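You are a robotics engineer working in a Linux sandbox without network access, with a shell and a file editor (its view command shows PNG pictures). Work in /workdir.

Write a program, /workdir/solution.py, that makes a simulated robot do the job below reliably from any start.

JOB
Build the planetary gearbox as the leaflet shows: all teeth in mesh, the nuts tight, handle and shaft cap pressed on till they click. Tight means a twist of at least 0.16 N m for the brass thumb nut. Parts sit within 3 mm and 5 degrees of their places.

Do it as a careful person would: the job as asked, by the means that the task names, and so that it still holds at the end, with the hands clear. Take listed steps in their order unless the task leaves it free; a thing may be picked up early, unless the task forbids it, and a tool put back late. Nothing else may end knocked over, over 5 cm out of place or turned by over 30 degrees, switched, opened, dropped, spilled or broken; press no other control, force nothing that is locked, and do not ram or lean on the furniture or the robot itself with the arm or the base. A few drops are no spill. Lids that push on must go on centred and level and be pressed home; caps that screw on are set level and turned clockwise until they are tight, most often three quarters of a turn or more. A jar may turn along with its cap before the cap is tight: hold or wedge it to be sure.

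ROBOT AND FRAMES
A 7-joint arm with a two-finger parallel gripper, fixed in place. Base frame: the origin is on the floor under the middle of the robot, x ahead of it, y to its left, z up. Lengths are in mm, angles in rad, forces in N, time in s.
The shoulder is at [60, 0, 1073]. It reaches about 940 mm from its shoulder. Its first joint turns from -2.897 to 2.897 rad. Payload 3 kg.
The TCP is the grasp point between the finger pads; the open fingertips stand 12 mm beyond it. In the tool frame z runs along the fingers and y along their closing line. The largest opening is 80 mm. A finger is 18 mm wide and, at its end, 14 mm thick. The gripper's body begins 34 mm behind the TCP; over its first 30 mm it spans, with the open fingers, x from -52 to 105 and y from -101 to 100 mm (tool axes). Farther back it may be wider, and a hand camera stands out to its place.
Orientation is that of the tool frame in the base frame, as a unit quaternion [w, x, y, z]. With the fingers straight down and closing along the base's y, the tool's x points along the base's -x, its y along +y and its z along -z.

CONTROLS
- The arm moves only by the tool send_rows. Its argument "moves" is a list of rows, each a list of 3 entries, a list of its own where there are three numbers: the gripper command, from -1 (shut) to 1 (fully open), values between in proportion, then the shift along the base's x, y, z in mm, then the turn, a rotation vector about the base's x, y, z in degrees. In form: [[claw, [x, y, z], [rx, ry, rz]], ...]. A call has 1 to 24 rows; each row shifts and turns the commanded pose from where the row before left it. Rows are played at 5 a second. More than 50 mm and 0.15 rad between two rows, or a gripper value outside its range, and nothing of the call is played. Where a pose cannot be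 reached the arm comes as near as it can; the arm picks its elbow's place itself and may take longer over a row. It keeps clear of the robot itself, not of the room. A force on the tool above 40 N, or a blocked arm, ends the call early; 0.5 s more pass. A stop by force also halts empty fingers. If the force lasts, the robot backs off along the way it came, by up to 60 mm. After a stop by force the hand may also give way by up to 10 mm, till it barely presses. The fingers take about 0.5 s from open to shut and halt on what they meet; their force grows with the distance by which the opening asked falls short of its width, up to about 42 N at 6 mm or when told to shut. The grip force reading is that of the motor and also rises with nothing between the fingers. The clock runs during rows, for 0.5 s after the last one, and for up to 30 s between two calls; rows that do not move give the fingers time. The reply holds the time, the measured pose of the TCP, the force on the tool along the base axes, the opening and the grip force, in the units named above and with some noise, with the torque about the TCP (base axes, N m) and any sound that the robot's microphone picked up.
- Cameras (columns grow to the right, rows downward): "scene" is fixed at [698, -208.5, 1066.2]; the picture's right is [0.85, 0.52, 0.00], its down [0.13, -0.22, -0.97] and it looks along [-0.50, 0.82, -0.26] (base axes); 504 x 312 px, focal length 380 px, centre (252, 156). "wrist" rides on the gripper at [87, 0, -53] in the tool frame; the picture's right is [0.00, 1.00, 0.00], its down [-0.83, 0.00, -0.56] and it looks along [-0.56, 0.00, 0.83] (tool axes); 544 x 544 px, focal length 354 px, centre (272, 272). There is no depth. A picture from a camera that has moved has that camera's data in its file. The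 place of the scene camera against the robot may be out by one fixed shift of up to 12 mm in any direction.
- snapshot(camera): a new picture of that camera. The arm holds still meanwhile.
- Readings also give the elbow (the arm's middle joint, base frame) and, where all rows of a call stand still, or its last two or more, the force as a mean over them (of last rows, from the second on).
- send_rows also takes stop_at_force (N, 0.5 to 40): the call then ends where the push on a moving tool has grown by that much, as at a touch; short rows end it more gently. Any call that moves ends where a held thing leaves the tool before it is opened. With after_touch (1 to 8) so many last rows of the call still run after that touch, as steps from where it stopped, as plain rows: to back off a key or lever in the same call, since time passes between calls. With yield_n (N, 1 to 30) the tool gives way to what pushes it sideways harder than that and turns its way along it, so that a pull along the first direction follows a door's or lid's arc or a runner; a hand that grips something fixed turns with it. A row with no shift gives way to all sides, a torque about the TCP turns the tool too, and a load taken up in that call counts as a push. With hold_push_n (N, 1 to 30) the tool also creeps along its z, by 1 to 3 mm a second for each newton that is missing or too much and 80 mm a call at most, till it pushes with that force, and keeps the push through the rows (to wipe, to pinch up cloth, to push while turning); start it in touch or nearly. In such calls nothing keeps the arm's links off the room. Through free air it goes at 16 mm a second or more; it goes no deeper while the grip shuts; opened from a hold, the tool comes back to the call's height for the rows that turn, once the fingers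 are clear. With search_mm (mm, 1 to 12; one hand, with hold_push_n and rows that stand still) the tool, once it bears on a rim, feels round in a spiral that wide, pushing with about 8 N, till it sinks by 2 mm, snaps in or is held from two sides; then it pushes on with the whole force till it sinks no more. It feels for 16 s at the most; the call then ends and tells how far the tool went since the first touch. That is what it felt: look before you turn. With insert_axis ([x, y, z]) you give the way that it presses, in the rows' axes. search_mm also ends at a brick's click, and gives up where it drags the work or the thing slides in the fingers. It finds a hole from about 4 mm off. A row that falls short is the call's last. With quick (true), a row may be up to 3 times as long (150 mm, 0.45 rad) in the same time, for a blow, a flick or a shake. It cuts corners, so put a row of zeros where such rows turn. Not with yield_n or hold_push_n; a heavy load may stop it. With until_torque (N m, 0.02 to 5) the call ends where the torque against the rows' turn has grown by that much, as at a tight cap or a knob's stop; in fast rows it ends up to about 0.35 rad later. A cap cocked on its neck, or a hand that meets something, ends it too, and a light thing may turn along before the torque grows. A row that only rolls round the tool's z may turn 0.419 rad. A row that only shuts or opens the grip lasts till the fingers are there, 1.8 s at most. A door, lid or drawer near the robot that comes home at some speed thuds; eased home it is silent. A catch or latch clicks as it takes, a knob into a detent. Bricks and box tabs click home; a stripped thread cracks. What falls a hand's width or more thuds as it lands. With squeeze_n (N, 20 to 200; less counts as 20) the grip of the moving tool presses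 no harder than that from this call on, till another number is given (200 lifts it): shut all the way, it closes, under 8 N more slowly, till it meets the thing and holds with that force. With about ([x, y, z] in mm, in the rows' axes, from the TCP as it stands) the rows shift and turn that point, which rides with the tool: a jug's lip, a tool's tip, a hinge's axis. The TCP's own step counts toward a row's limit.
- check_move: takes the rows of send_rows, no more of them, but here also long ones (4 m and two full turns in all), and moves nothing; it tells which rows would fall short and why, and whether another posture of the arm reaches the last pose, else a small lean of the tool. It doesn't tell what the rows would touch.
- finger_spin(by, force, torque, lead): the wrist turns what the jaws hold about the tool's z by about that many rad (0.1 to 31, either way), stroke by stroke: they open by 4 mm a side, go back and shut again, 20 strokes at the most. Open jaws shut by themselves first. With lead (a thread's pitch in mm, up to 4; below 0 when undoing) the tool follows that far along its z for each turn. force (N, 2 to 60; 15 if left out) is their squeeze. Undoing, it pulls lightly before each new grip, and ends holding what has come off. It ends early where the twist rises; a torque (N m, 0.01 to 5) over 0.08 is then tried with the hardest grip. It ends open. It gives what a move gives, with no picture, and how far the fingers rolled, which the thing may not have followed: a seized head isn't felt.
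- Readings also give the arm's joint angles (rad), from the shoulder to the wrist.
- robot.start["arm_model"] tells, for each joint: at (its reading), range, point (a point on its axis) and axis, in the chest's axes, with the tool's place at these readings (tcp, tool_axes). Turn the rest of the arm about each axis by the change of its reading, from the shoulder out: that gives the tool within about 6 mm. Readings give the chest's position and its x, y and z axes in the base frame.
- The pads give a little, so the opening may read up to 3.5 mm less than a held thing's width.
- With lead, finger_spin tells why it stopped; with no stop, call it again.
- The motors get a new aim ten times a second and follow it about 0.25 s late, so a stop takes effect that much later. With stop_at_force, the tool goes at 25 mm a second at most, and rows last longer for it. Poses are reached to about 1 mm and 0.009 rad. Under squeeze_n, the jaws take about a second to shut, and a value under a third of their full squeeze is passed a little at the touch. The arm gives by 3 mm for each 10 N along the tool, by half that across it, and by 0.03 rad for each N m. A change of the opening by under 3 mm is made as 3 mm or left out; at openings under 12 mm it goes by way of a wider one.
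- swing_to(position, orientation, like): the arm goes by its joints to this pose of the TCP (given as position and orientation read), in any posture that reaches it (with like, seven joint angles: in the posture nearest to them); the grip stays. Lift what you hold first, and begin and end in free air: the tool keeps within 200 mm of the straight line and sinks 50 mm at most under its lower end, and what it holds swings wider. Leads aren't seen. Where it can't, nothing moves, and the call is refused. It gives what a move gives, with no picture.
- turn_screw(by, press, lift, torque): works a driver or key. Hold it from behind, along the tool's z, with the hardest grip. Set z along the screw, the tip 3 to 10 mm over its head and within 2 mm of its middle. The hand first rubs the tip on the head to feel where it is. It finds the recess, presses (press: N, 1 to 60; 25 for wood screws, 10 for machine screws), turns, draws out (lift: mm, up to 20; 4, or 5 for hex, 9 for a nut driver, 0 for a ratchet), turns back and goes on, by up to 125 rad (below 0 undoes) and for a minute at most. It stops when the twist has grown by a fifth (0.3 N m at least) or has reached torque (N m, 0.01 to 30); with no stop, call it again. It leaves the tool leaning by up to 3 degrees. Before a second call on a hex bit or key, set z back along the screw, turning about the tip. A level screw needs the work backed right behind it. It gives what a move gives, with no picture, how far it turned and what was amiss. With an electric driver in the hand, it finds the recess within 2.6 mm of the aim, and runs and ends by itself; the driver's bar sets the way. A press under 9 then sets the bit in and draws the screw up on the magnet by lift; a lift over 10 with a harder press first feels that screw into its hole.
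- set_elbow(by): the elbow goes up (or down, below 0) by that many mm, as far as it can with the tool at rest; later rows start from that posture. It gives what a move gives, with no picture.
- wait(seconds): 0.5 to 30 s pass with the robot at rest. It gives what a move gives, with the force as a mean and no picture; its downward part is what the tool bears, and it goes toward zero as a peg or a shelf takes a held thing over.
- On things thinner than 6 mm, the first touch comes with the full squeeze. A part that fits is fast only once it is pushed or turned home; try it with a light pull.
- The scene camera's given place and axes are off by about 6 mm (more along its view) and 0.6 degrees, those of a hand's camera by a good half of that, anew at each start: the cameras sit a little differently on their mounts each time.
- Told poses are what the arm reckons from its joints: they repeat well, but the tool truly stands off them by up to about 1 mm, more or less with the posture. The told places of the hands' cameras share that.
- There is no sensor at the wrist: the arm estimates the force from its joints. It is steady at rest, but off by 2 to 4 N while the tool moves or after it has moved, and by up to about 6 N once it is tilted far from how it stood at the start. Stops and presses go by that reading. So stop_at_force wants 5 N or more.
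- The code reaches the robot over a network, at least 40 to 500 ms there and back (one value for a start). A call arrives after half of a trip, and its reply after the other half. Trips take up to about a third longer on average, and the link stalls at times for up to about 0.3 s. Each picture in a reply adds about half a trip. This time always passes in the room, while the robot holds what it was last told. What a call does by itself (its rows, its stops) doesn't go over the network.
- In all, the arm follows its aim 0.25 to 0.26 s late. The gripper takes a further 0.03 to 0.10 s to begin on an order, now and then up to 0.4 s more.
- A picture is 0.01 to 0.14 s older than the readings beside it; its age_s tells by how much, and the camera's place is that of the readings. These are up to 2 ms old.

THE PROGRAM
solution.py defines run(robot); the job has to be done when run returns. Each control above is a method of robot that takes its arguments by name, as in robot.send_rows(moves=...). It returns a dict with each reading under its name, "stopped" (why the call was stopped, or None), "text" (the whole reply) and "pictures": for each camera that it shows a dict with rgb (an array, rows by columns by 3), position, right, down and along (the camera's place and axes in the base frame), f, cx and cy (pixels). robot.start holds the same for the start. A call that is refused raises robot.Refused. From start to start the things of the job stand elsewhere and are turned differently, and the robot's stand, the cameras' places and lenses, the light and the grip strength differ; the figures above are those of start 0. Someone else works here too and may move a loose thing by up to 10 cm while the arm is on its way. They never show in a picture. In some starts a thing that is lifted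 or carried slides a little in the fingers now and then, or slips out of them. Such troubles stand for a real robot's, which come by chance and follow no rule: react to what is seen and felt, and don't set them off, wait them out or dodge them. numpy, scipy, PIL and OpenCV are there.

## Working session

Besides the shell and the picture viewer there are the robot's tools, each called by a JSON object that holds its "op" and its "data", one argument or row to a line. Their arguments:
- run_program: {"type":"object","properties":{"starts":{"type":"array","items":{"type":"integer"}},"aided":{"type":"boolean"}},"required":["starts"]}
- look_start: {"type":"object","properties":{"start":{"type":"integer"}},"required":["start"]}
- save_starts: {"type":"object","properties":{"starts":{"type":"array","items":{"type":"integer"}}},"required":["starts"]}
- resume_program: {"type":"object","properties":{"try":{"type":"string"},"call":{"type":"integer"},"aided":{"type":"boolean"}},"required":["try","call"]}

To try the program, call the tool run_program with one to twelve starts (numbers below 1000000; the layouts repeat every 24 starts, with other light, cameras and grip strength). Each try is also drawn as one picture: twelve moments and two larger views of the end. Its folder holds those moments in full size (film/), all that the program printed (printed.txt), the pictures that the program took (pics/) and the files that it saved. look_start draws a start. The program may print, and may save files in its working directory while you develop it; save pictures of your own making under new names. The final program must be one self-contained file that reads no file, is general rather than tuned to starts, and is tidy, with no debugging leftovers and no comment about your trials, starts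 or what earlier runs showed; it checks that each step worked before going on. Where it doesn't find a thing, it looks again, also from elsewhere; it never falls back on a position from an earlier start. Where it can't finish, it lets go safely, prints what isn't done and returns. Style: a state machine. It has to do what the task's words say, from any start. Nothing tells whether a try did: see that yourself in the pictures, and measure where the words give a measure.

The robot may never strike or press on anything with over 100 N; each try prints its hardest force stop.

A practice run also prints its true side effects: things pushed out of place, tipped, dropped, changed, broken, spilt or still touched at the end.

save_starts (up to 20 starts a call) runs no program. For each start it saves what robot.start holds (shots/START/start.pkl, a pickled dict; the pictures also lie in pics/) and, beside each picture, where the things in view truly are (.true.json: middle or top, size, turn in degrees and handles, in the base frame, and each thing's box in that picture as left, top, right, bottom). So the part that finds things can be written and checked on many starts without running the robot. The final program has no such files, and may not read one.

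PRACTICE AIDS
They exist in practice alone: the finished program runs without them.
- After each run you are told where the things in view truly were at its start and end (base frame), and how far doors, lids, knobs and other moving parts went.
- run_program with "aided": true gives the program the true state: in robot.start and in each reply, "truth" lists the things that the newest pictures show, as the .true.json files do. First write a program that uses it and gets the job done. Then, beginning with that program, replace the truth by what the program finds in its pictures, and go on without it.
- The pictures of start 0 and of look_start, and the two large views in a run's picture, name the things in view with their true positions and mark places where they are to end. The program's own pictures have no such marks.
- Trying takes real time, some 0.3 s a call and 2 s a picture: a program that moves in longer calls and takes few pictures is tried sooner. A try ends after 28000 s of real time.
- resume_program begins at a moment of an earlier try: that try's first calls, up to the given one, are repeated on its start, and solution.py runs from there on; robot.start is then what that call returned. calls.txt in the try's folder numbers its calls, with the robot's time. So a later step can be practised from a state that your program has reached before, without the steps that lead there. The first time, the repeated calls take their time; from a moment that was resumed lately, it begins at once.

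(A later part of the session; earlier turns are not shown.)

```bash
cd /workdir; cat dev/m6_plan.py dev/m5_arm.py
```

```text
# ----------------------------------------------------------------------------------------------
# The gearbox: the leaflet's steps, and where everything on the foot now stands.
# ----------------------------------------------------------------------------------------------

class Step:
    """A part's seat in the foot's frame. Entry is the height at which the part first meets what it goes onto.

    The seat lies at a radius and an angle from the axis, counted from the host part if it rides on one.
    The part's own turn is its phase, and ratio times the carrier's angle.
    """

    def __init__(self, name, height, entry, radius=0.0, angle=0.0, host=None, ratio=0, phase=0.0):
        self.kind, self.height, self.entry = KINDS[name], height, entry
        self.radius, self.angle, self.host, self.ratio, self.phase = radius, angle, host, ratio, phase

    @property
    def depth(self):
        return self.entry - self.height


class Gearbox:
    """The foot and the parts that are seated on it.

    The carrier is loose on the shaft. Its tip points to the side that is down and is as long as the tilt.
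    """

    def __init__(self, foot=np.eye(4)):
        self.foot, self.table = foot, foot[2, 3]
        self.angle, self.tip, self.done = 60.0, np.zeros(3), 0
        self.carrier = Step("carrier", 20, 86, ratio=1)
        self.sun = Step("sun", 26, 86, ratio=4, phase=30)
        self.crank = Step("crank", 63.8, 76, ratio=4)
        self.steps = [
            Step("collar", 12, 86), self.carrier,
            *(Step("bearing", 26, 44, PIN_RADIUS, a, self.carrier) for a in THIRDS),
            Step("ring", 26, 73),
            *(Step("planet", 26, 44, PIN_RADIUS, a, self.carrier, -2, 15) for a in THIRDS),
            self.sun,
            *(Step("sleeve", 40, 73, POST_RADIUS, a) for a in THIRDS),
            Step("bridge", 54, 76),
            *(Step("nut", 62, 73, POST_RADIUS, a) for a in THIRDS),
            self.crank, Step("cap", 76.8, 86), Step("handle", 74, 87.5, CRANK_RADIUS, 0, self.crank)]

    @property
    def step(self):
        return self.steps[min(self.done, len(self.steps) - 1)]

    @property
    def seated(self):
        return self.steps[:self.done]

    def seat(self, step, twist=0.0):
        host = step.host.phase + step.host.ratio * self.angle if step.host else 0
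        base = self.rocked(self.tip) if self.carrier in (step, step.host) else self.foot
        return base @ shift(polar(step.radius, step.angle + host, step.height)) @ turn("z", step.phase + step.ratio * self.angle + twist)

    def rocked(self, tip):
        """The foot's frame, rocked over the collar's edge as the carrier is at a tip."""
        pivot = 11 * tip / max(np.linalg.norm(tip), 1) + 24 * UP
        return self.foot @ shift(pivot) @ nudge(np.r_[0, 0, 0, np.cross(UP, tip)]) @ shift(-pivot)

    def motion(self, tip, turned=0.0):
        """What moves all that rides on the carrier when it takes another tip and turns."""
        return self.foot @ turn("z", turned) @ inverse(self.foot) @ self.rocked(tip) @ inverse(self.rocked(self.tip))

    def pressed_tip(self):
        """The carrier's tip while the next part is pushed on: under a bearing, its arm lies on the foot."""
        return polar(13.2, self.angle + self.step.angle) if self.step.kind.shape is BEARING else self.tip

    def twists(self):
        """The turns at which the next part fits its seat, each with a cost where it differs from the leaflet's picture."""
        step = self.step
        if step is self.carrier:
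            return [(twist, 25 * (twist % 120 > 0)) for twist in range(0, 360, 30)]
        if step is self.sun:
            return [(twist, 3 * (twist % 60 > 0)) for twist in range(0, 360, 30)]
        if step is self.crank:
            step.phase = self.sun.phase
            return [(twist, 0.15 * abs(self.crank_offset(twist))) for twist in range(0, 360, 60)]
        return [(twist, 0) for twist in range(0, 360, step.kind.period or 15)]

    def crank_offset(self, twist=0.0):
        """The angle from the nearest arm of the bridge to the crank's pin."""
        return wrap(self.crank.phase + self.crank.ratio * self.angle + twist, 120)

    def bodies(self):
        return [(FOOT, self.foot)] + [(step.kind.shape, self.seat(step)) for step in self.seated]

    def add(self, pose):
        """Notes that the next part is seated, at this pose."""
        step = self.step
        twist = yaw_of(inverse(self.seat(step)) @ pose)
        if step is self.carrier:
            self.angle += wrap(twist, 120)
        elif step.ratio:
            step.phase += twist
        if step is self.sun:
            self.tip = 0 * UP
        self.done += 1

    def reopen(self, step):
        """Makes a step that was taken for done the next one again."""
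        self.steps.remove(step)
        self.done -= 1
        self.steps.insert(self.done, step)

    @property
    def state(self):
        return self.foot, self.angle, self.tip, [(step, step.phase) for step in self.steps]

    @state.setter
    def state(self, state):
        self.foot, self.angle, self.tip, phases = state
        for step, phase in phases:
            step.phase = phase

    def measure(self, views, others=()):
        """Fits the foot and what turns on it to the views, searching wider if need be. Tells whether they were found."""
        before = self.state
        if np.linalg.norm(self.tip) > 2:
            self._take_best([(self.angle + a, size * unit(self.tip), self.crank.phase) for a in (-3, 0, 3) for size in range(0, 15, 2)],
                            (CARRIER,), views, others)
        fits = [(self._fit(views, others), self.state)]
        if fits[0][0] < 0.44:
            self.state = before
            self._find_turns(views, others)
            fits.append((self._fit(views, others) - 0.02, self.state))
        share, state = max(fits, key=lambda item: item[0])
        self.state = state if share > 0.3 else before
        return share > 0.3

    def recount(self, views, begun):
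        """Makes sure which of the carrier's pins are the ones that bear their part already."""
        step = self.step
        taken = [other.angle for other in self.steps[:self.done + begun] if other.kind is step.kind]
        if step.host is self.carrier and 0 < len(taken) < 3:
            others = [body for body in self.bodies() if body[0] is not step.kind.shape]
            pins = {other.angle: evidence(step.kind.shape, self.seat(other), views, others) for other in self.steps if other.kind is step.kind}
            note("PINS", taken, {a: round(v) for a, v in pins.items()})  # dev
            self.angle += wrap(max(THIRDS, key=lambda third: sum(pins[(a + third) % 360] for a in taken) - 25 * (third > 0)))

    def measure_hexagon(self, views):
        """Finds the turn of the sun from its hexagon alone. Tells whether it shows clearly."""
        others = [body for body in self.bodies() if body[0] is not SUN]
        pose, _ = best_of(HEXAGON, [self.seat(self.sun, a) for a in range(-30, 30, 3)], grid(0.5, 0.5), views, others)
        pose, share = fit(HEXAGON, pose, views, [0.3, 0.3, 0.3, 0.1, 0.1, 3], others, 3)
        note("HEXAGON", difference(pose, self.seat(self.sun)), share); mark(views[-1], "hex", others + [(HEXAGON, pose)])  # dev
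        if share > 0.4:
            self.sun.phase += yaw_of(inverse(self.seat(self.sun)) @ pose)
        return share > 0.4

    def _fit(self, views, others):
        """Gives the share of the turning parts' edges that was found. Once the sun is in, the gears only hide things."""
        closed = self.sun in self.seated
        shown = [step for step in self.seated if not closed or not (step.ratio or step.host) or step is self.crank]
        gears = [step for step in shown if step.ratio and step is not self.carrier]
        others = [*others, *((step.kind.shape, self.seat(step)) for step in self.seated if step not in shown)]
        foot, angle, tip, phases = shift(0, 0, self.table - self.foot[2, 3]) @ self.foot, self.angle, self.tip, [step.phase for step in gears]

        def bodies(value):
            self.foot, self.angle, self.tip = moved(foot, value[:6]), angle + value[6], tip + np.r_[value[7:9], 0]
            for step, phase, change in zip(gears, phases, value[9:]):
                step.phase = phase + change
            return [(FOOT, self.foot)] + [(step.kind.shape, self.seat(step)) for step in shown]
        sigma = [1.5, 1.5, 0.15, 0.02, 0.02, 0.7] + ([0.001] * 3 if closed else [2, 1, 1]) + [3] * len(gears)
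        value, shares, counts = fit_bodies(bodies, sigma, views, others, 6, 350)
        turning = [k + 1 for k, step in enumerate(shown) if step.ratio and counts[k + 1] > 60]
        bodies(value)
        note("BOX", value.round(2), shares.round(2), "angle", round(self.angle, 1), "tip", self.tip)  # dev
        return min(shares[0], np.average(shares[turning], weights=counts[turning]) if turning else 1)

    def _find_turns(self, views, others):
        """Looks over a wider range for the foot's place, the carrier's turn and tip and the crank's turn."""
        turns = [self.foot @ turn("z", a) for a in range(-6, 7, 2)]
        self.foot, _ = best_of(FOOT, turns, grid(8, 1), views, [*self.bodies()[1:], *others])
        if self.carrier in self.seated and self.sun not in self.seated:
            tips = [polar(size, a) for size in (3.5, 7.5) for a in range(0, 360, 30)]
            self._take_best([(self.angle + a, 0 * UP, self.crank.phase) for a in range(-60, 60, 2)]
                            + [(self.angle + a, tip, self.crank.phase) for a in (-4, 0, 4) for tip in tips], (CARRIER, PLANET), views, others)
        if self.crank in self.seated:
            self._take_best([(self.angle, self.tip, self.crank.phase + a) for a in range(-180, 180, 3)], (CRANK,), views, others)

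    def _take_best(self, turns, shapes, views, others):
        """Takes that carrier's angle, tip and crank's phase of those offered at which the shapes show best."""
        def score(offer):
            self.angle, self.tip, self.crank.phase = offer
            bodies = self.bodies()
            return sum(scan(shape, [pose], grid(0.6, 0.6), views, [*bodies[:k], *bodies[k + 1:], *others])
                       for k, (shape, pose) in enumerate(bodies) if shape in shapes).max()
        score(max(turns, key=score))


# ----------------------------------------------------------------------------------------------
# Room for the hand.
# ----------------------------------------------------------------------------------------------

BODY_BOXES = np.array([
    [(-20, -101, -48), (20, 101, -32)], [(-32, -101, -140), (32, 101, -48)], [(-53, -30, -140), (-30, 30, -41)],
    [(70, -18, -140), (110, 18, -36)], [(0, -18, -140), (70, 18, -62)], [(-60, -60, -300), (60, 60, -140)]], float)


def finger_boxes(opening):
    """The fingers as boxes in the tool frame, each from its low corner to its high one."""
    half, boxes = opening / 2, []
    for width, thickness, z0, z1 in ((9, 14, -6, FINGERTIP), (10.5, 22, -18, -6), (10.5, 32, -34, -18)):
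        boxes += [[(-width, half, z0), (width, half + thickness, z1)], [(-width, -half - thickness, z0), (width, -half, z1)]]
    return np.array(boxes, float)


def hand_boxes(opening):
    return np.vstack([BODY_BOXES, finger_boxes(opening)])


def box_round(shape, pose):
    points = apply(pose, shape.cloud)
    return np.array([[points.min(0), points.max(0)]])


def underside(tool, boxes):
    """The height of the boxes' lowest corner."""
    return float(tool[2, 3] + np.minimum(boxes[:, 0] * tool[2, :3], boxes[:, 1] * tool[2, :3]).sum(1).min())


def overlap(tool, boxes, points, margin):
    """How far the tool has to rise for its boxes, widened by a margin, to stand above all the points."""
    points = points[(points[:, 2] > underside(tool, boxes) - 25) & (np.abs(points[:, :2] - tool[:2, 3]).max(1) < 280)]
    local, up = apply(inverse(tool), points), tool[2, :3] + 1e-9
    worst = -25.0
    for low, high in boxes:
        a, b = (low - [margin, margin, 0] - local) / up, (high + [margin, margin, 0] - local) / up
        enter, leave = np.minimum(a, b).max(1), np.maximum(a, b).min(1)
        worst = max(worst, np.max(-enter[enter < leave], initial=worst))
    return float(worst)


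def cloud(bodies):
    return np.vstack([np.zeros((0, 3))] + [apply(pose, shape.cloud) for shape, pose in bodies])


def grasps(kind, pose):
    """Poses of the tool that hold a part, each with the part's width there."""
    for (point, yaw, width), lean in itertools.product(kind.grips, (0, 8, -8, 15, -15, 22, -22, -30)):
        tool = pose @ shift(0, 0, 9 * abs(np.sin(np.radians(lean)))) @ hand(point, yaw, lean) @ shift(0, 0, -FINGERTIP)
        if tool[2, 2] < -0.8 and abs(tool[2, 1]) < 0.35:
            yield tool, width
    if kind.period <= 60 and tilt_of(pose) > 25:
        yield from lying_grasps(kind.shape, pose)


def lying_grasps(shape, pose):
    """Grasps on a round part that lies on its side or its head: across its axis, or else by its two ends."""
    heading, ways = bearing_of(pose[:3, 2]), []
    for height in shape.top * np.array([0.5, 0.65]):
        band = shape.cloud[np.abs(shape.cloud[:, 2] - height) < 11]
        headings = range(0, 360, 20) if tilt_of(pose) > 165 else (heading, heading + 180)
        ways += [(height, yaw, 2 * np.hypot(band[:, 0], band[:, 1]).max()) for yaw in headings]
    if abs(tilt_of(pose) - 90) < 12:
        ways += [(shape.top / 2, heading + side, shape.top) for side in (90, -90)]
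    for (height, yaw, width), lean in itertools.product(ways, (-49, -44, -38, -25, -12, 0, 15, 23)):
        point = apply(pose, [0, 0, height])
        tool = hand(point, yaw, lean) @ shift(0, 0, -4)
        tool = shift(0, 0, max(0, lowest(shape, pose) + 1.5 - underside(tool, finger_boxes(20)))) @ tool
        x, _, z = apply(inverse(tool), point)
        if abs(x) < 7.5 and z < 10.5:
            yield tool, width


def edge_grasps(kind, pose):
    """The same grasps with the part near an edge of the pads, for where room is short."""
    for (tool, width), (across, back) in itertools.product(grasps(kind, pose), ((0, 0), (4.5, 0), (-4.5, 0), (0, -3))):
        tool = tool @ shift(across, 0, back)
        if underside(tool, finger_boxes(20)) > lowest(kind.shape, pose) - 0.5:
            yield tool, width


# ----------------------------------------------------------------------------------------------
# The arm.
# ----------------------------------------------------------------------------------------------

FINGERS_DOWN = np.diag([-1.0, 1.0, -1.0, 1.0])
FINGERTIP = 12.0


def hand(position, yaw, lean=0.0):
    """A pose of the tool whose camera looks toward yaw, with the fingers leant that way."""
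    return shift(position) @ turn("z", yaw) @ turn("y", -lean) @ FINGERS_DOWN


class Arm:
    """Moves the tool between poses and keeps the newest readings."""

    def __init__(self, robot):
        self.robot, self.camera = robot, Camera()
        self.shoulder = np.add(robot.start["chest position"], robot.start["arm_model"]["point"][0])
        self._read(robot.start)
        self.aim, self.opening, self.sounds = self.pose, 80.0, ""

    def _read(self, reply):
        self.reply, self.pose = reply, shift(reply["position"])
        self.pose[:3, :3] = Rotation.from_quat(np.roll(reply["orientation"], -1)).as_matrix()
        self.gap = reply["finger_gap"]

    def call(self, control, **arguments):
        """Uses a control that leaves the tool where it sees fit."""
        self._read(getattr(self.robot, control)(**arguments))
        note(control, {k: v for k, v in arguments.items() if k != "moves"}, brief(self.reply))  # dev
        self.sounds += " ".join(line for line in self.reply["text"].splitlines() if line.startswith("heard"))
        self.aim = self.pose
        return self.reply

    def look(self):
        return keep(View(self.robot.snapshot(camera="wrist")["pictures"]["wrist"], self.camera, self.gap))

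    def play(self, poses, **options):
        """Sends the tool through the poses. Tells whether it came to the last one unhindered."""
        for first in range(0, len(poses), 24):
            chunk = poses[first:first + 24]
            steps = [difference(pose, before) for before, pose in zip([self.aim] + chunk, chunk)]
            self.call("send_rows", moves=[[self.opening / 40 - 1, s[:3].tolist(), s[3:].tolist()] for s in steps], **options)
            error = difference(chunk[-1], self.pose)
            note("   miss", error.round(2))  # dev
            if self.reply["stopped"] or np.linalg.norm(error[:3]) > 8 or np.linalg.norm(error[3:]) > 3:
                return False
            self.aim = chunk[-1]
        return True

    def line(self, goal, stride=30.0, **options):
        """Goes straight to a near pose."""
        step = difference(goal, self.aim)
        count = int(max(np.linalg.norm(step[:3]) / stride, np.linalg.norm(step[3:]) / 6)) + 1
        return self.play([moved(self.aim, step * (k + 1) / count) for k in range(count)], **options)

    def trim(self, goal, stride=30.0, **options):
        """Like line, but makes up for the distance by which the tool now stands off its aim."""
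        return self.line(moved(self.aim, difference(goal, self.pose)), stride, **options)

    def rise(self, height, stride=25.0, **options):
        return self.line(shift(0, 0, height) @ self.aim, stride, **options)

    def grip(self, opening):
        self.opening = float(np.clip(opening, 0, 80))
        return self.play([self.aim])

    def push(self, force, seconds, direction):
        """Pushes with a steady force, giving way sideways. A push of a few newtons eases off after a hard one."""
        still = [[self.opening / 40 - 1, [0, 0, 0], [0, 0, 0]]] * round(5 * seconds)
        self.call("send_rows", moves=still, hold_push_n=force, yield_n=2, insert_axis=list(map(float, direction)))

    def feel(self, force, direction):
        """Feels round in a spiral for the hole or the pin, pushes on and eases off."""
        still = [[self.opening / 40 - 1, [0, 0, 0], [0, 0, 0]]] * 2
        self.call("send_rows", moves=still, hold_push_n=force, search_mm=3, insert_axis=list(map(float, direction)))
        self.push(4, 1.2, direction)

    def roll(self, pose, start, end, opening):
        """Sets the fingers, then rolls the tool at the wrist's full speed between two angles that count from a pose."""
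        self.opening = opening
        return self.play([self.aim] + [pose @ turn("z", a) for a in np.linspace(start, end, int(abs(end - start) / 23.5) + 2)])

    def twist(self):
        """The torque on the resting tool against a clockwise turn, in N m."""
        aim, first = self.aim, self.reply["ft_torque"][2]
        second, self.aim = self.call("wait", seconds=0.5)["ft_torque"][2], aim
        return (first + 2 * second) / 3

    def bearing(self, point):
        return bearing_of(point - self.shoulder)

    def range(self, point):
        return apart(point, self.shoulder)

    def around(self, distance, bearing, height):
        return np.r_[self.shoulder[:2], 0] + polar(distance, bearing, height)

    def posture(self, pose):
        """A pose as range, bearing, height, the wrist's roll and the tool's lean."""
        position = pose[:3, 3]
        local = turn("z", -self.bearing(position)) @ pose
        lean = swing(-UP, local[:3, 2])
        roll = yaw_of(nudge(np.r_[0, 0, 0, -lean]) @ local @ FINGERS_DOWN)
        return np.r_[self.range(position), self.bearing(position), position[2], 45 + wrap(roll - 45), lean[:2]]

    def pose_of(self, posture):
        return (shift(self.around(*posture[:3])) @ turn("z", posture[1]) @ nudge(np.r_[0, 0, 0, posture[4:], 0])
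                @ hand(np.zeros(3), posture[3]))

    def slack(self, pose):
        """How many mm the arm has to spare at a pose, and how many degrees of the wrist's roll."""
        wrist = apply(pose, [0, 0, -207]) - self.shoulder
        along = wrist @ pose[:3, 2]
        across = np.linalg.norm(wrist - along * pose[:3, 2])
        return 719 - np.hypot(along, across - 88), 164 - abs(self.posture(pose)[3] - 45)

    def within_reach(self, pose, spare=6):
        """The pose, drawn in toward the shoulder as far as the arm needs it."""
        inward = shift(polar(-2, self.bearing(pose[:3, 3])))
        while self.slack(pose)[0] < spare and self.range(pose[:3, 3]) > 400:
            pose = inward @ pose
        return pose

    def route(self, start, goal):
        """Poses that lead round the shoulder from one pose to another, close enough to be rows."""
        a, b = self.posture(start), self.posture(goal)
        change = np.abs(b - a)
        length = np.hypot(np.hypot(change[0], change[2]), np.radians(change[1]) * max(a[0], b[0]))
        angle = np.hypot(abs(b[1] + b[3] - a[1] - a[3]), np.linalg.norm(change[4:])) + 0.5 * change[1]
        count = int(max(length / 32, angle / 7.5)) + 1
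        return [self.pose_of(a + (b - a) * k / count) for k in range(count + 1)]

    def follow(self, corners):
        """Goes through the poses, with more put in where they lie too far apart."""
        poses = []
        for a, b in zip([self.aim] + corners, corners):
            step = difference(b, a)
            count = int(np.ceil(max(np.linalg.norm(step[:3]) / 36, np.linalg.norm(step[3:]) / 8) - 0.001))
            poses += [moved(a, step * (k + 1) / count) for k in range(count)]
        return self.play(poses)
```

```bash
cd /workdir; cat dev/m4_vision.py dev/m4b_search.py dev/m4c_clutter.py
```

```text
# ----------------------------------------------------------------------------------------------
# Vision: pictures of the hand camera, and poses fitted to the edges in them.
# ----------------------------------------------------------------------------------------------

GAMMA, DARK = 2.2, 3.4
NOMINAL_MOUNT = shift(86.7, 0, -53.4) @ turn("y", -34.2) @ turn("z", 90)


class Camera:
    """Where a camera truly sits on the tool, and the colour that the grey table has in it."""

    def __init__(self):
        self.mount = NOMINAL_MOUNT.copy()
        self.white = np.full(3, 128.0)


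class View:
    """One picture of the hand camera, with the tool's pose, opening and load at that time."""

    def __init__(self, picture, camera, gap):
        self.rgb = np.array(picture["rgb"], np.uint8)
        self.camera, self.gap = camera, gap
        self.focal = picture["f"]
        self.centre = np.array([picture["cx"], picture["cy"]]) - 0.5
        told = shift(picture["position"])
        told[:3, :3] = Rotation.from_matrix(np.c_[picture["right"], picture["down"], picture["along"]]).as_matrix()
        self.tool = told @ inverse(NOMINAL_MOUNT)
        self.free, self.load = self._mask_fingers(), []

    @property
    def eye(self):
        return self.tool @ self.camera.mount

    def pixels(self, local):
        """Projects points that are given in the camera's frame."""
        return self.centre + self.focal * local[..., :2] / np.maximum(local[..., 2:], 1.0)

    def project(self, points):
        return self.pixels(apply(inverse(self.eye), points))

    def rays(self, pixels):
        flat = (np.asarray(pixels, float) - self.centre) / self.focal
        return unit(np.c_[flat, np.ones(len(flat))] @ self.eye[:3, :3].T)

    def inside(self, pixels, margin=3):
        return np.all((pixels > margin) & (pixels < np.array(self.rgb.shape[1::-1]) - 1 - margin), -1)

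    def read(self, pixels, image=None):
        """Interpolates the picture, or an image of the same size, at any array of pixels."""
        image = self.rgb if image is None else image
        flat = np.asarray(pixels, np.float32).reshape(-1, 2)
        count = len(flat)
        flat = np.vstack([flat, np.zeros((1024 - count % 1024, 2), np.float32)]).reshape(-1, 1024, 2)
        values = cv2.remap(image, flat, None, cv2.INTER_LINEAR, borderMode=cv2.BORDER_REPLICATE)
        return values.reshape((-1,) + image.shape[2:])[:count].reshape(np.shape(pixels)[:-1] + image.shape[2:])

    def contrast(self, pixels, normal):
        """How clear a step the picture has at the pixels, along the normals, from 0 to 1."""
        across, down = (self.read(pixels, image) for image in self._slopes())
        wanted = np.sum((across * normal[..., :1] + down * normal[..., 1:]) ** 2, -1)
        total = np.sum(across ** 2 + down ** 2, -1)
        return wanted ** 2 / ((total + 1e-9) * (total + 0.06 ** 2))

    def _softened(self):
        return cv2.GaussianBlur(self.rgb.astype(np.float32), (0, 0), 0.8)

    @functools.lru_cache(maxsize=4)
    def _slopes(self):
        soft = self._softened()
        scale = 0.5 * (soft + soft.mean(2, keepdims=True)) + 25
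        return [cv2.Sobel(soft, cv2.CV_32F, dx, 1 - dx) / 8 / scale for dx in (1, 0)]

    @functools.lru_cache(maxsize=4)
    def light(self):
        """The picture with its values in proportion to the light."""
        return (255 * (np.arange(256, dtype=np.float32) / 255) ** GAMMA)[self.rgb]

    @functools.lru_cache(maxsize=14)
    def _colours(self):
        """Hue, saturation and brightness of each pixel, as against the table."""
        soft = self._softened()
        red, green, blue = np.log(soft / self.camera.white.astype(np.float32) + 0.06).transpose(2, 0, 1)
        brightness = np.minimum(np.maximum(red, np.maximum(green, blue)), 0.8)
        brightness[(soft.min(2) > 225) & (self.camera.white.max() < 200)] = 1
        return np.array([np.degrees(np.arctan2(blue - green, red - green)), np.hypot(blue - green, red - green), brightness], np.float16)

    @functools.lru_cache(maxsize=40)
    def painted(self, paint):
        """How well each pixel agrees with a paint, from 0 to 255."""
        return (255 * paint(*self._colours().astype(np.float32))).astype(np.uint8)

    def fingers(self):
        return [] if self.gap is None else [(FINGER, self.tool @ place) for place in finger_places(self.gap)]

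    def _mask_fingers(self):
        free = np.zeros(self.rgb.shape[:2], np.uint8)
        free[2:-2, 2:-2] = 255
        for shape, pose in self.fingers():
            for outline, z0, z1, _ in shape.prisms:
                corners = np.vstack([np.c_[outline, np.full(len(outline), z)] for z in (z0, z1)])
                cv2.fillConvexPoly(free, cv2.convexHull(self.project(apply(pose, corners)).astype(np.int32)), 0)
        return cv2.erode(free, np.ones((5, 5), np.uint8))

    def shows(self, points):
        """Tells which points are in the picture and not behind the fingers."""
        local = apply(inverse(self.eye), points)
        return (self.read(self.pixels(local), self.free) > 127) & (local[..., 2] > 20)

    def sees(self, points, bodies):
        """Tells which points (base frame) are in the picture and not hidden by any of the bodies."""
        local = apply(inverse(self.eye), points)
        seen = self.inside(self.pixels(local)) & (local[:, 2] > 20)
        for shape, pose in bodies:
            rays = unit(self.eye[:3, 3] - points[seen]) @ pose[:3, :3]
            seen[seen] = ~shape.meets(apply(inverse(pose), points[seen]), rays)
        return seen


class Outline:
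    """Samples of a body's edges in one view, and the steps in the picture that lie near them."""

    STEP = 0.5

    def __init__(self, view, pose, point, tangent, reach):
        self.view, self.point, self.reach = view, point, reach
        self.start = view.project(apply(pose, point))
        along = unit(view.project(apply(pose, point + 0.1 * tangent)) - self.start)
        self.normal = along[:, ::-1] * [1, -1]
        if reach:
            self._find_steps(along)

    @classmethod
    def of(cls, view, shape, pose, others=(), reach=5.0, most=500):
        """The outline made of those edges of a shape that the view shows. Edges seen against the shape itself weigh less."""
        sight = unit(apply(inverse(pose), view.eye[:3, 3]) - shape.point)
        first, second = np.sum(shape.first * sight, 1), np.sum(shape.second * sight, 1)
        index = np.nonzero((first * second <= 0) | (shape.sharp & (first > 0.15) & (second > 0.15)))[0]
        index = index[view.inside(view.project(apply(pose, shape.point[index])))]
        index = index[::1 + len(index) // (3 * most)]
        outside = shape.point[index] + 0.45 * unit(shape.first[index] + shape.second[index])
        index = index[view.sees(apply(pose, outside), [(shape, pose), *others, *view.fingers(), *view.load])]
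        index = index[::1 + len(index) // most]
        outline = cls(view, pose, shape.point[index], shape.tangent[index], reach)
        outside = shape.point[index] + 0.45 * unit(shape.first[index] + shape.second[index])
        outline.weight = np.where(shape.meets(outside, -sight[index]), 0.4, 1.0)
        return outline

    def _find_steps(self, along):
        offsets = np.arange(-self.reach - 3, self.reach + 3.01, self.STEP)
        line = self.start[:, None] + self.normal[:, None] * offsets[:, None]
        profile = sum(self.view.read(line + along[:, None] * side, self.view.light()) for side in (-1.2, 0, 1.2)) / 3
        slope = ndimage.gaussian_filter1d(profile, 0.8 / self.STEP, axis=1, order=1, mode="nearest") / self.STEP
        middle = np.abs(offsets) < 3.1
        scale = 0.5 * (profile[:, middle].mean(1) + profile[:, middle].mean((1, 2))[:, None]) + DARK
        strength = np.linalg.norm(slope / scale[:, None], axis=2) / GAMMA
        left, here, right = strength[:, :-2], strength[:, 1:-1], strength[:, 2:]
        peak = (here > left) & (here >= right) & (np.abs(offsets[1:-1]) <= self.reach)
        exact = offsets[1:-1] + self.STEP * 0.5 * (left - right) / np.minimum(left - 2 * here + right, -1e-9)
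        best = np.argsort(-here * peak, 1)[:, :5]
        self.offset = np.take_along_axis(exact * peak, best, 1)
        self.strength = np.take_along_axis(here * peak, best, 1)

    def travel(self, pose, eye=None):
        """How far each edge sample has moved along its normal at another pose."""
        eye = self.view.eye if eye is None else eye
        return np.sum((self.view.pixels(apply(inverse(eye) @ pose, self.point)) - self.start) * self.normal, 1)

    def match(self, travel, spread):
        """Picks a step for each sample. Gives the distances to them and how far each is trusted."""
        miss = self.offset - travel[:, None]
        merit = self.strength ** 2 / (self.strength ** 2 + 0.07 ** 2) * np.exp(-0.5 * (miss / spread) ** 2)
        pick = np.argmax(merit * self.strength ** 0.5, 1)[:, None]
        return np.take_along_axis(miss, pick, 1)[:, 0], np.take_along_axis(merit, pick, 1)[:, 0]


def adjust(outlines, travels, sigma, spreads, value=None):
    """Robust least squares over a vector whose prior is zero; travels(value) moves the outlines."""
    sigma = np.asarray(sigma, float)
    value = np.zeros(len(sigma)) if value is None else value.copy()
    now = np.concatenate(travels(value))
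    slopes = np.array([(np.concatenate(travels(value + 0.01 * e)) - now) / 0.01 for e in np.eye(len(sigma))]).T
    for spread in spreads:
        matches = [outline.match(travel, spread) for outline, travel in zip(outlines, travels(value))]
        miss, trust = (np.concatenate([m[i] for m in matches]) for i in range(2))
        normal = (slopes.T * trust) @ slopes + np.diag(sigma ** -2.0)
        value += np.linalg.solve(normal, slopes.T @ (trust * miss) - value / sigma ** 2)
    return value


def fit_bodies(bodies, sigma, views, others=(), reach=5.0, most=500):
    """Fits the vector by which bodies(vector) places shapes. Gives it, and how much of each shape's edges was found."""
    value = np.zeros(len(sigma))
    for spread in (reach / 2, (reach / 2 + 0.7) / 2.5, 0.7):
        now = bodies(value)
        pairs = [(k, Outline.of(view, *now[k], [*now[:k], *now[k + 1:], *others], max(2.5, 2 * spread), most))
                 for k in range(len(now)) for view in views]

        def travels(vector):
            placed = bodies(vector)
            return [outline.travel(placed[k][1]) for k, outline in pairs]
        value = adjust([outline for _, outline in pairs], travels, sigma, spread * np.array([1.3, 1.1, 1, 0.9]), value)
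    found = np.zeros((len(now), 2))
    for (k, outline), travel in zip(pairs, travels(value)):
        found[k] += outline.match(travel, 0.8)[1] @ outline.weight, outline.weight.sum()
    return value, found[:, 0] / np.maximum(found[:, 1], 25), found[:, 1]


def fit(shape, pose, views, sigma, others=(), reach=5.0, axes=np.eye(4)):
    """Refines one pose, with sigma given in the axes named. Gives it with the share of its edges that was found."""
    def placed(step):
        return moved(pose, np.r_[axes[:3, :3] @ step[:3], axes[:3, :3] @ step[3:]])
    step, shares, _ = fit_bodies(lambda vector: [(shape, placed(vector))], sigma, views, others, reach)
    return placed(step), float(shares[0])


def evidence(shape, pose, views, others=()):
    """How much the views speak for a shape at a pose, or against it. What they do not show counts for nothing."""
    _, shares, counts = fit_bodies(lambda vector: [(shape, shift(vector) @ pose)], [0.4] * 3, views, others, 3)
    return (shares[0] - 0.38) * counts[0]


def scan(shape, poses, shifts, views, others=(), most=120):
    """Scores each of the poses under each of the shifts by the contrast along its edges."""
    scores = np.zeros((len(poses), len(shifts)))
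    for score, pose in zip(scores, poses):
        count = 0
        for view in views:
            outline = Outline.of(view, shape, pose, others, 0, most)
            pixels = view.project(apply(pose, outline.point) + shifts[:, None])
            score += (view.contrast(pixels, outline.normal) * view.inside(pixels)).sum(1)
            count += len(outline.point)
        score /= max(count, 20)
    return scores


def grid(reach, step):
    """Level shifts on a square grid, within a circle."""
    line = np.arange(-np.ceil(reach / step), np.ceil(reach / step) + 1) * step
    shifts = np.array([(x, y, 0) for x in line for y in line])
    return shifts[np.linalg.norm(shifts, axis=1) <= reach + step / 2]


def best_of(shape, poses, shifts, views, others=()):
    scores = scan(shape, poses, shifts, views, others)
    i, k = np.unravel_index(np.argmax(scores), scores.shape)
    return shift(shifts[k]) @ poses[i], float(scores[i, k])


def sight_fingers(camera, views):
    """Finds roughly where the camera sits from where the fingers show in the views."""
    best = np.zeros(3)
    for reach, step in ((13, 1.0), (1, 0.25)):
        line = np.arange(-reach, reach + 0.01, step)
        shifts = best + np.array(list(itertools.product(line, line, line)))
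        scores = -0.002 * np.sum(shifts ** 2, 1)
        for view in views:
            point, tangent = (values[::2] for values in finger_edges(view.gap))
            pixels = view.pixels(apply(inverse(NOMINAL_MOUNT), point - shifts[:, None]))
            normal = Outline(view, view.tool, point, tangent, 0).normal
            scores += view.contrast(pixels, normal).sum(1) / len(views)
        best = shifts[np.argmax(scores)]
    camera.mount = shift(best) @ NOMINAL_MOUNT


def calibrate(camera, views, foot):
    """Fits the camera's mount to the fingers and to the foot seen from several sides. Gives the foot's pose."""
    sigma = [5, 5, 1, 0.1, 0.1, 3] + [5, 5, 5, 0.5, 0.5, 0.5]
    start, value = foot, np.r_[np.zeros(6), difference(camera.mount, NOMINAL_MOUNT)]
    for spread in (4, 3, 2, 1.5, 1, 0.7, 0.7):
        bodies = [Outline.of(view, FOOT, foot, (), max(3, 2 * spread)) for view in views]
        fingers = [Outline(view, view.tool, *finger_edges(view.gap), 3) for view in views]

        def travels(v):
            mount = moved(NOMINAL_MOUNT, v[6:])
            return ([o.travel(moved(start, v[:6]), o.view.tool @ mount) for o in bodies]
                    + [o.travel(o.view.tool, o.view.tool @ mount) for o in fingers])
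        value = adjust(bodies + fingers, travels, sigma, [spread] * 4, value)
        foot, camera.mount = moved(start, value[:6]), moved(NOMINAL_MOUNT, value[6:])
    return foot


# ----------------------------------------------------------------------------------------------
# Search: colour proposes places, a swarm of poses closes in on each, and the edges decide.
# ----------------------------------------------------------------------------------------------

def plan_view(paint, views, centre, radius, height, step=2.0):
    """A level grid of points round a centre, and how much of a paint the views show on each."""
    line = np.arange(-radius, radius + 1, step)
    ground = np.dstack([*np.meshgrid(centre[0] + line, centre[1] + line), np.full((len(line),) * 2, height)])
    total, weight = np.zeros(ground.shape[:2]), np.full(ground.shape[:2], 1e-14)
    for view in views:
        local = apply(inverse(view.eye), ground)
        pixels = view.pixels(local)
        trust = view.read(pixels, view.free) * (local[..., 2] > 20) / np.sum(local ** 2, 2) ** 2
        total += view.read(pixels, view.painted(paint)) / 255 * trust
        weight += trust
    return ground, total / weight


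def propose(kind, views, centre, radius, heights):
    """Points near a centre, at any of the heights, where a part's paint gathers; the likeliest first."""
    grounds, covers = zip(*(plan_view(kind.paint, views, centre, radius, height) for height in heights))
    responses = np.array([cv2.filter2D(cover, -1, kind.template) for cover in covers])
    best, layer = responses.max(0), responses.argmax(0)
    peaks = np.argwhere((best == ndimage.maximum_filter(best, int(kind.shape.radius / 2) * 2 + 1)) & (best > 0.05))
    return [grounds[layer[peak]][peak] for peak in sorted(map(tuple, peaks), key=lambda peak: -best[peak])]


def colour_score(kind, poses, views):
    """For each pose: the paint on the part's faces less the paint just outside its contour."""
    paint, count = np.zeros((2, len(poses), 2))
    for view in views:
        placed = (inverse(view.eye) @ poses).astype(np.float32)
        turned, offset = placed[:, :3, :3].transpose(0, 2, 1), placed[:, None, :3, 3]
        sights = -(offset @ placed[:, :3, :3])[:, 0] - kind.shape.middle
        points = np.array([kind.outlook(k) for k in np.argmax(sights @ SIGHTS.T, 1).tolist()])
        pixels = view.pixels(points @ turned[:, None] + offset[:, None])
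        shown = view.read(pixels, view.free) > 127
        paint += np.sum(view.read(pixels, view.painted(kind.paint)) * shown, 2) / 255
        count += shown.sum(2)
    return paint / (count + 5) @ [1, -1]


def scatter(poses, middle, distance, angles, chance):
    """The poses, each shifted and turned about the part's middle at random."""
    count = len(poses)
    spin = Rotation.from_rotvec(chance.normal(size=(count, 3)) * angles, degrees=True)
    result = poses.copy()
    result[:, :3, :3] = spin.as_matrix() @ poses[:, :3, :3]
    result[:, :3, 3] += (poses[:, :3, :3] - result[:, :3, :3]) @ middle + chance.normal(size=(count, 3)) * distance
    return result


def swarm(kind, views, point, low, high):
    """The pose near a point, tilted from low to high, that best explains the part's paint, and its score."""
    chance, shape = np.random.default_rng(0), kind.shape
    count = 600 if kind.period or high > low else 200
    angles = np.c_[chance.uniform(0, 360, count), chance.uniform(low, high, count), chance.uniform(0, 360, count)]
    poses = np.tile(np.eye(4), (count, 1, 1))
    poses[:, :3, :3] = Rotation.from_euler("ZYZ", angles, degrees=True).as_matrix()
    poses[:, :3, 3] = point - poses[:, :3, :3] @ shape.middle + chance.normal(size=(count, 3)) * (3 + shape.radius / 20)
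    for size, kept in ((4, 24), (3, 20), (2.2, 14), (1.6, 10), (1.2, 6), (0.8, 4), (0.5, 3)):
        best = poses[np.argsort(-colour_score(kind, poses, views))[:kept]]
        angles = np.degrees(size / shape.reach) * np.array([high > low, high > low, 1])
        poses = np.vstack([best, scatter(np.repeat(best, 160 // kept, 0), shape.middle, size * 0.7, angles, chance)])
    scores = colour_score(kind, poses, views)
    return float(scores.max()), poses[np.argmax(scores)]


def nearest_views(views, point, count=3):
    """The views that show a point best."""
    views = [view for view in views if view.shows(point)]
    return sorted(views, key=lambda v: np.linalg.norm(v.eye[:3, 3] - point) * (1 + np.sum((v.project(point) / v.centre - 1) ** 4)))[:count]


def lowest(shape, pose):
    return float(apply(pose, shape.point[shape.sharp])[:, 2].min())


def sharpen(kind, pose, views, others, free):
    """Brings a rough pose onto the edges: first its place and turn, then all that is free."""
    shape = kind.shape
    shifts = (grid(2.4, 1.2)[:, None] + np.outer([-4, -2, 0, 2, 4], UP)).reshape(-1, 3)
    angles = {30: range(0, 30, 5), 60: range(0, 60, 5)}.get(kind.period, range(0, 120, 2) if shape is RING else [0])
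    if len(angles) > 1:
        pose, _ = best_of(shape, [pose @ turn("z", a) for a in angles], shifts[::3], views[:2], others)
    pose, _ = best_of(shape, [pose], shifts, views, others)
    tilt = 6 if free else 0.3
    return fit(shape, pose, views, [2, 2, 2, tilt, tilt, 6], others, 3.5)


def tidied(kind, pose):
    """The same part's pose with the needless freedom taken out: right way up, and its y axis level if it is round."""
    if kind.reversible and tilt_of(pose) > 90:
        pose = pose @ shift(2 * kind.shape.middle) @ turn("x", 180)
    if not kind.period and tilt_of(pose) > 1:
        pose = pose @ turn("z", bearing_of(pose[2, :2]))
    return pose


def oriented(kind, pose, views, others):
    """The pose, or for a nut the overturned one if the views show its boss at the other end."""
    if kind.shape is NUT:
        ends = pose, tidied(kind, pose @ shift(0, 0, 15.6) @ turn("x", 180))
        return max(ends, key=lambda end: evidence(NUT, end, views, others))
    return pose


def recognise(kind, views, point, others, tumbled=False):
    """The best pose of a part near a point, and the share of its edges that the views show there."""
    attitudes = [(0, 0), (3, 28)]
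    if kind.period <= 60:
        attitudes += [(90, 90)] + [(180, 180)] * (tumbled and not kind.reversible) + [(25, 90), (90, 170)] * tumbled
    elif tumbled:
        attitudes += [(25, 60)]
    best = 0.0, None, 0.0
    for low, high in attitudes:
        colour, pose = swarm(kind, views, point, low, high)
        if colour > 0.22:
            pose, share = sharpen(kind, pose, views, others, high > low)
            merit = share - 0.05 * (high > low) - 0.02 * (low > 0)
            if merit > best[0] and colour_score(kind, pose[None], views)[0] > 0.15:
                best = merit, oriented(kind, tidied(kind, pose), views, others), share
        if best[0] > 0.66 and not tumbled and kind.shape is not HANDLE or colour < 0.15 and not tumbled:
            break
    return best[1], best[2]


def hollowness(view, pose, height):
    """How much darker a part's end face is in its middle than near its rim."""
    middle, rim = (view.read(view.project(apply(pose, [polar(r, a, height) for r in radii for a in range(0, 360, 30)])))
                   for radii in ((0.8, 1.8), (5.2, 6.0)))
    return float(np.log((np.median(rim.mean(1)) + 5) / (np.median(middle.mean(1)) + 5)))


# ----------------------------------------------------------------------------------------------
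# The surroundings: the leaflet and the cloth to keep clear of, the boards to put things down on.
# ----------------------------------------------------------------------------------------------

TABLE, BOARD = 740.0, 8.0


def stereo_points(views):
    """Points of anything with a pattern, from features that two views share."""
    sift, points = cv2.SIFT_create(900, contrastThreshold=0.015), [np.zeros((0, 3))]
    features = [sift.detectAndCompute(view.rgb.mean(2).astype(np.uint8), view.free) for view in views]
    for (a, (spots_a, marks_a)), (b, (spots_b, marks_b)) in itertools.combinations(zip(views, features), 2):
        base = b.eye[:3, 3] - a.eye[:3, 3]
        if len(spots_a) < 2 or len(spots_b) < 2 or not 50 < np.linalg.norm(base) < 330:
            continue
        pairs = [m for m, n in cv2.BFMatcher().knnMatch(marks_a, marks_b, k=2) if m.distance < 0.8 * n.distance]
        if pairs:
            ray_a = a.rays([spots_a[m.queryIdx].pt for m in pairs])
            ray_b = b.rays([spots_b[m.trainIdx].pt for m in pairs])
            normal = np.cross(ray_a, ray_b)
            length = np.sum(np.cross(base, ray_b) * normal, 1) / (np.sum(normal ** 2, 1) + 1e-12)
            good = (np.abs(unit(normal) @ base) < 2) & (length > 80) & (length < 800)
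            points.append(a.eye[:3, 3] + ray_a[good] * length[good, None])
    return np.vstack(points)


def leaflet_points(views, table):
    """Points on the steep printed sheet that stands on the table, if the views show one."""
    points = stereo_points(views)
    points = points[points[:, 2] > table + 15]
    chance, best = np.random.default_rng(0), points[:0]
    for _ in range(1500 if len(points) > 15 else 0):
        a, b, c = points[chance.choice(len(points), 3, replace=False)]
        normal = np.cross(b - a, c - a)
        near = points[np.abs((points - a) @ unit(normal)) < 4]
        if np.linalg.norm(normal) > 1000 and 0.2 < abs(unit(normal)[2]) < 0.75 and len(near) > len(best):
            best = near
    if len(best) < 15:
        return points[:0]
    middle = best.mean(0)
    normal = np.linalg.svd(best - middle, full_matrices=False)[2][2]
    along = unit(np.cross(UP, normal))
    upward = np.cross(normal, along)
    left, right = np.percentile((best - middle) @ along, [1, 99])
    spare = max(50, 420 - (right - left))
    across, up = np.meshgrid(np.arange(left - spare, right + spare, 8), np.arange(0, 310, 8))
    bottom = middle + upward * (table - middle[2]) / upward[2]
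    return bottom + across.reshape(-1, 1) * along + up.reshape(-1, 1) * upward


def patches(cover, smallest):
    """The connected patches of a plan view that have at least so many cells."""
    labels, count = ndimage.label(ndimage.binary_opening(cover > 0.5, iterations=2))
    return [labels == k for k in range(1, count + 1) if np.sum(labels == k) >= smallest]


class Surroundings:
    """What the survey shows of the table besides the parts."""

    def __init__(self, views, foot):
        self.table = foot[2, 3]
        self.leaflet = leaflet_points(views, self.table)
        ground, cover = plan_view(CLOTH, views, foot[:3, 3], 660, self.table + 10, 4)
        heaps = [np.zeros((0, 3))]
        for patch in patches(cover, 420):
            height = np.minimum(25 + 8 * ndimage.distance_transform_edt(ndimage.binary_closing(patch, iterations=3)), 115)
            heaps.append((ground + height[..., None] * UP)[patch][::3])
        self.cloth = np.vstack(heaps)
        ground, cover = plan_view(wood, views, foot[:3, 3], 660, self.table + BOARD, 4)
        boards, room = np.zeros(cover.shape, np.uint8), np.zeros(cover.shape)
        for patch in patches(cover, 1200):
            corners = cv2.boxPoints(cv2.minAreaRect(np.argwhere(patch)[:, ::-1].astype(np.int32)))
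            cv2.fillConvexPoly(boards, np.round(corners).astype(np.int32), 1)
            room += 4 * ndimage.distance_transform_edt(patch)
        self.boards = ground[::2, ::2][boards[::2, ::2] > 0] - 2.5 * UP
        self.spots, self.room = ground[::3, ::3][room[::3, ::3] > 20], room[::3, ::3][room[::3, ::3] > 20]
        self.points = np.vstack([self.leaflet, self.cloth, self.boards])

    def ground(self, point):
        """The height of the table or the board under a point; near a board's edge, the table's."""
        return self.table + BOARD * (np.sum(np.linalg.norm(self.boards[:, :2] - point[:2], axis=1) < 24) >= 26)

    def covers(self, point):
        """Tells whether a point lies under the leaflet or the cloth."""
        tall = np.vstack([self.leaflet[self.leaflet[:, 2] > self.table + 10], self.cloth[self.cloth[:, 2] > self.table + 55]])
        return bool(np.any(np.linalg.norm(tall[:, :2] - point[:2], axis=1) < 9))
```

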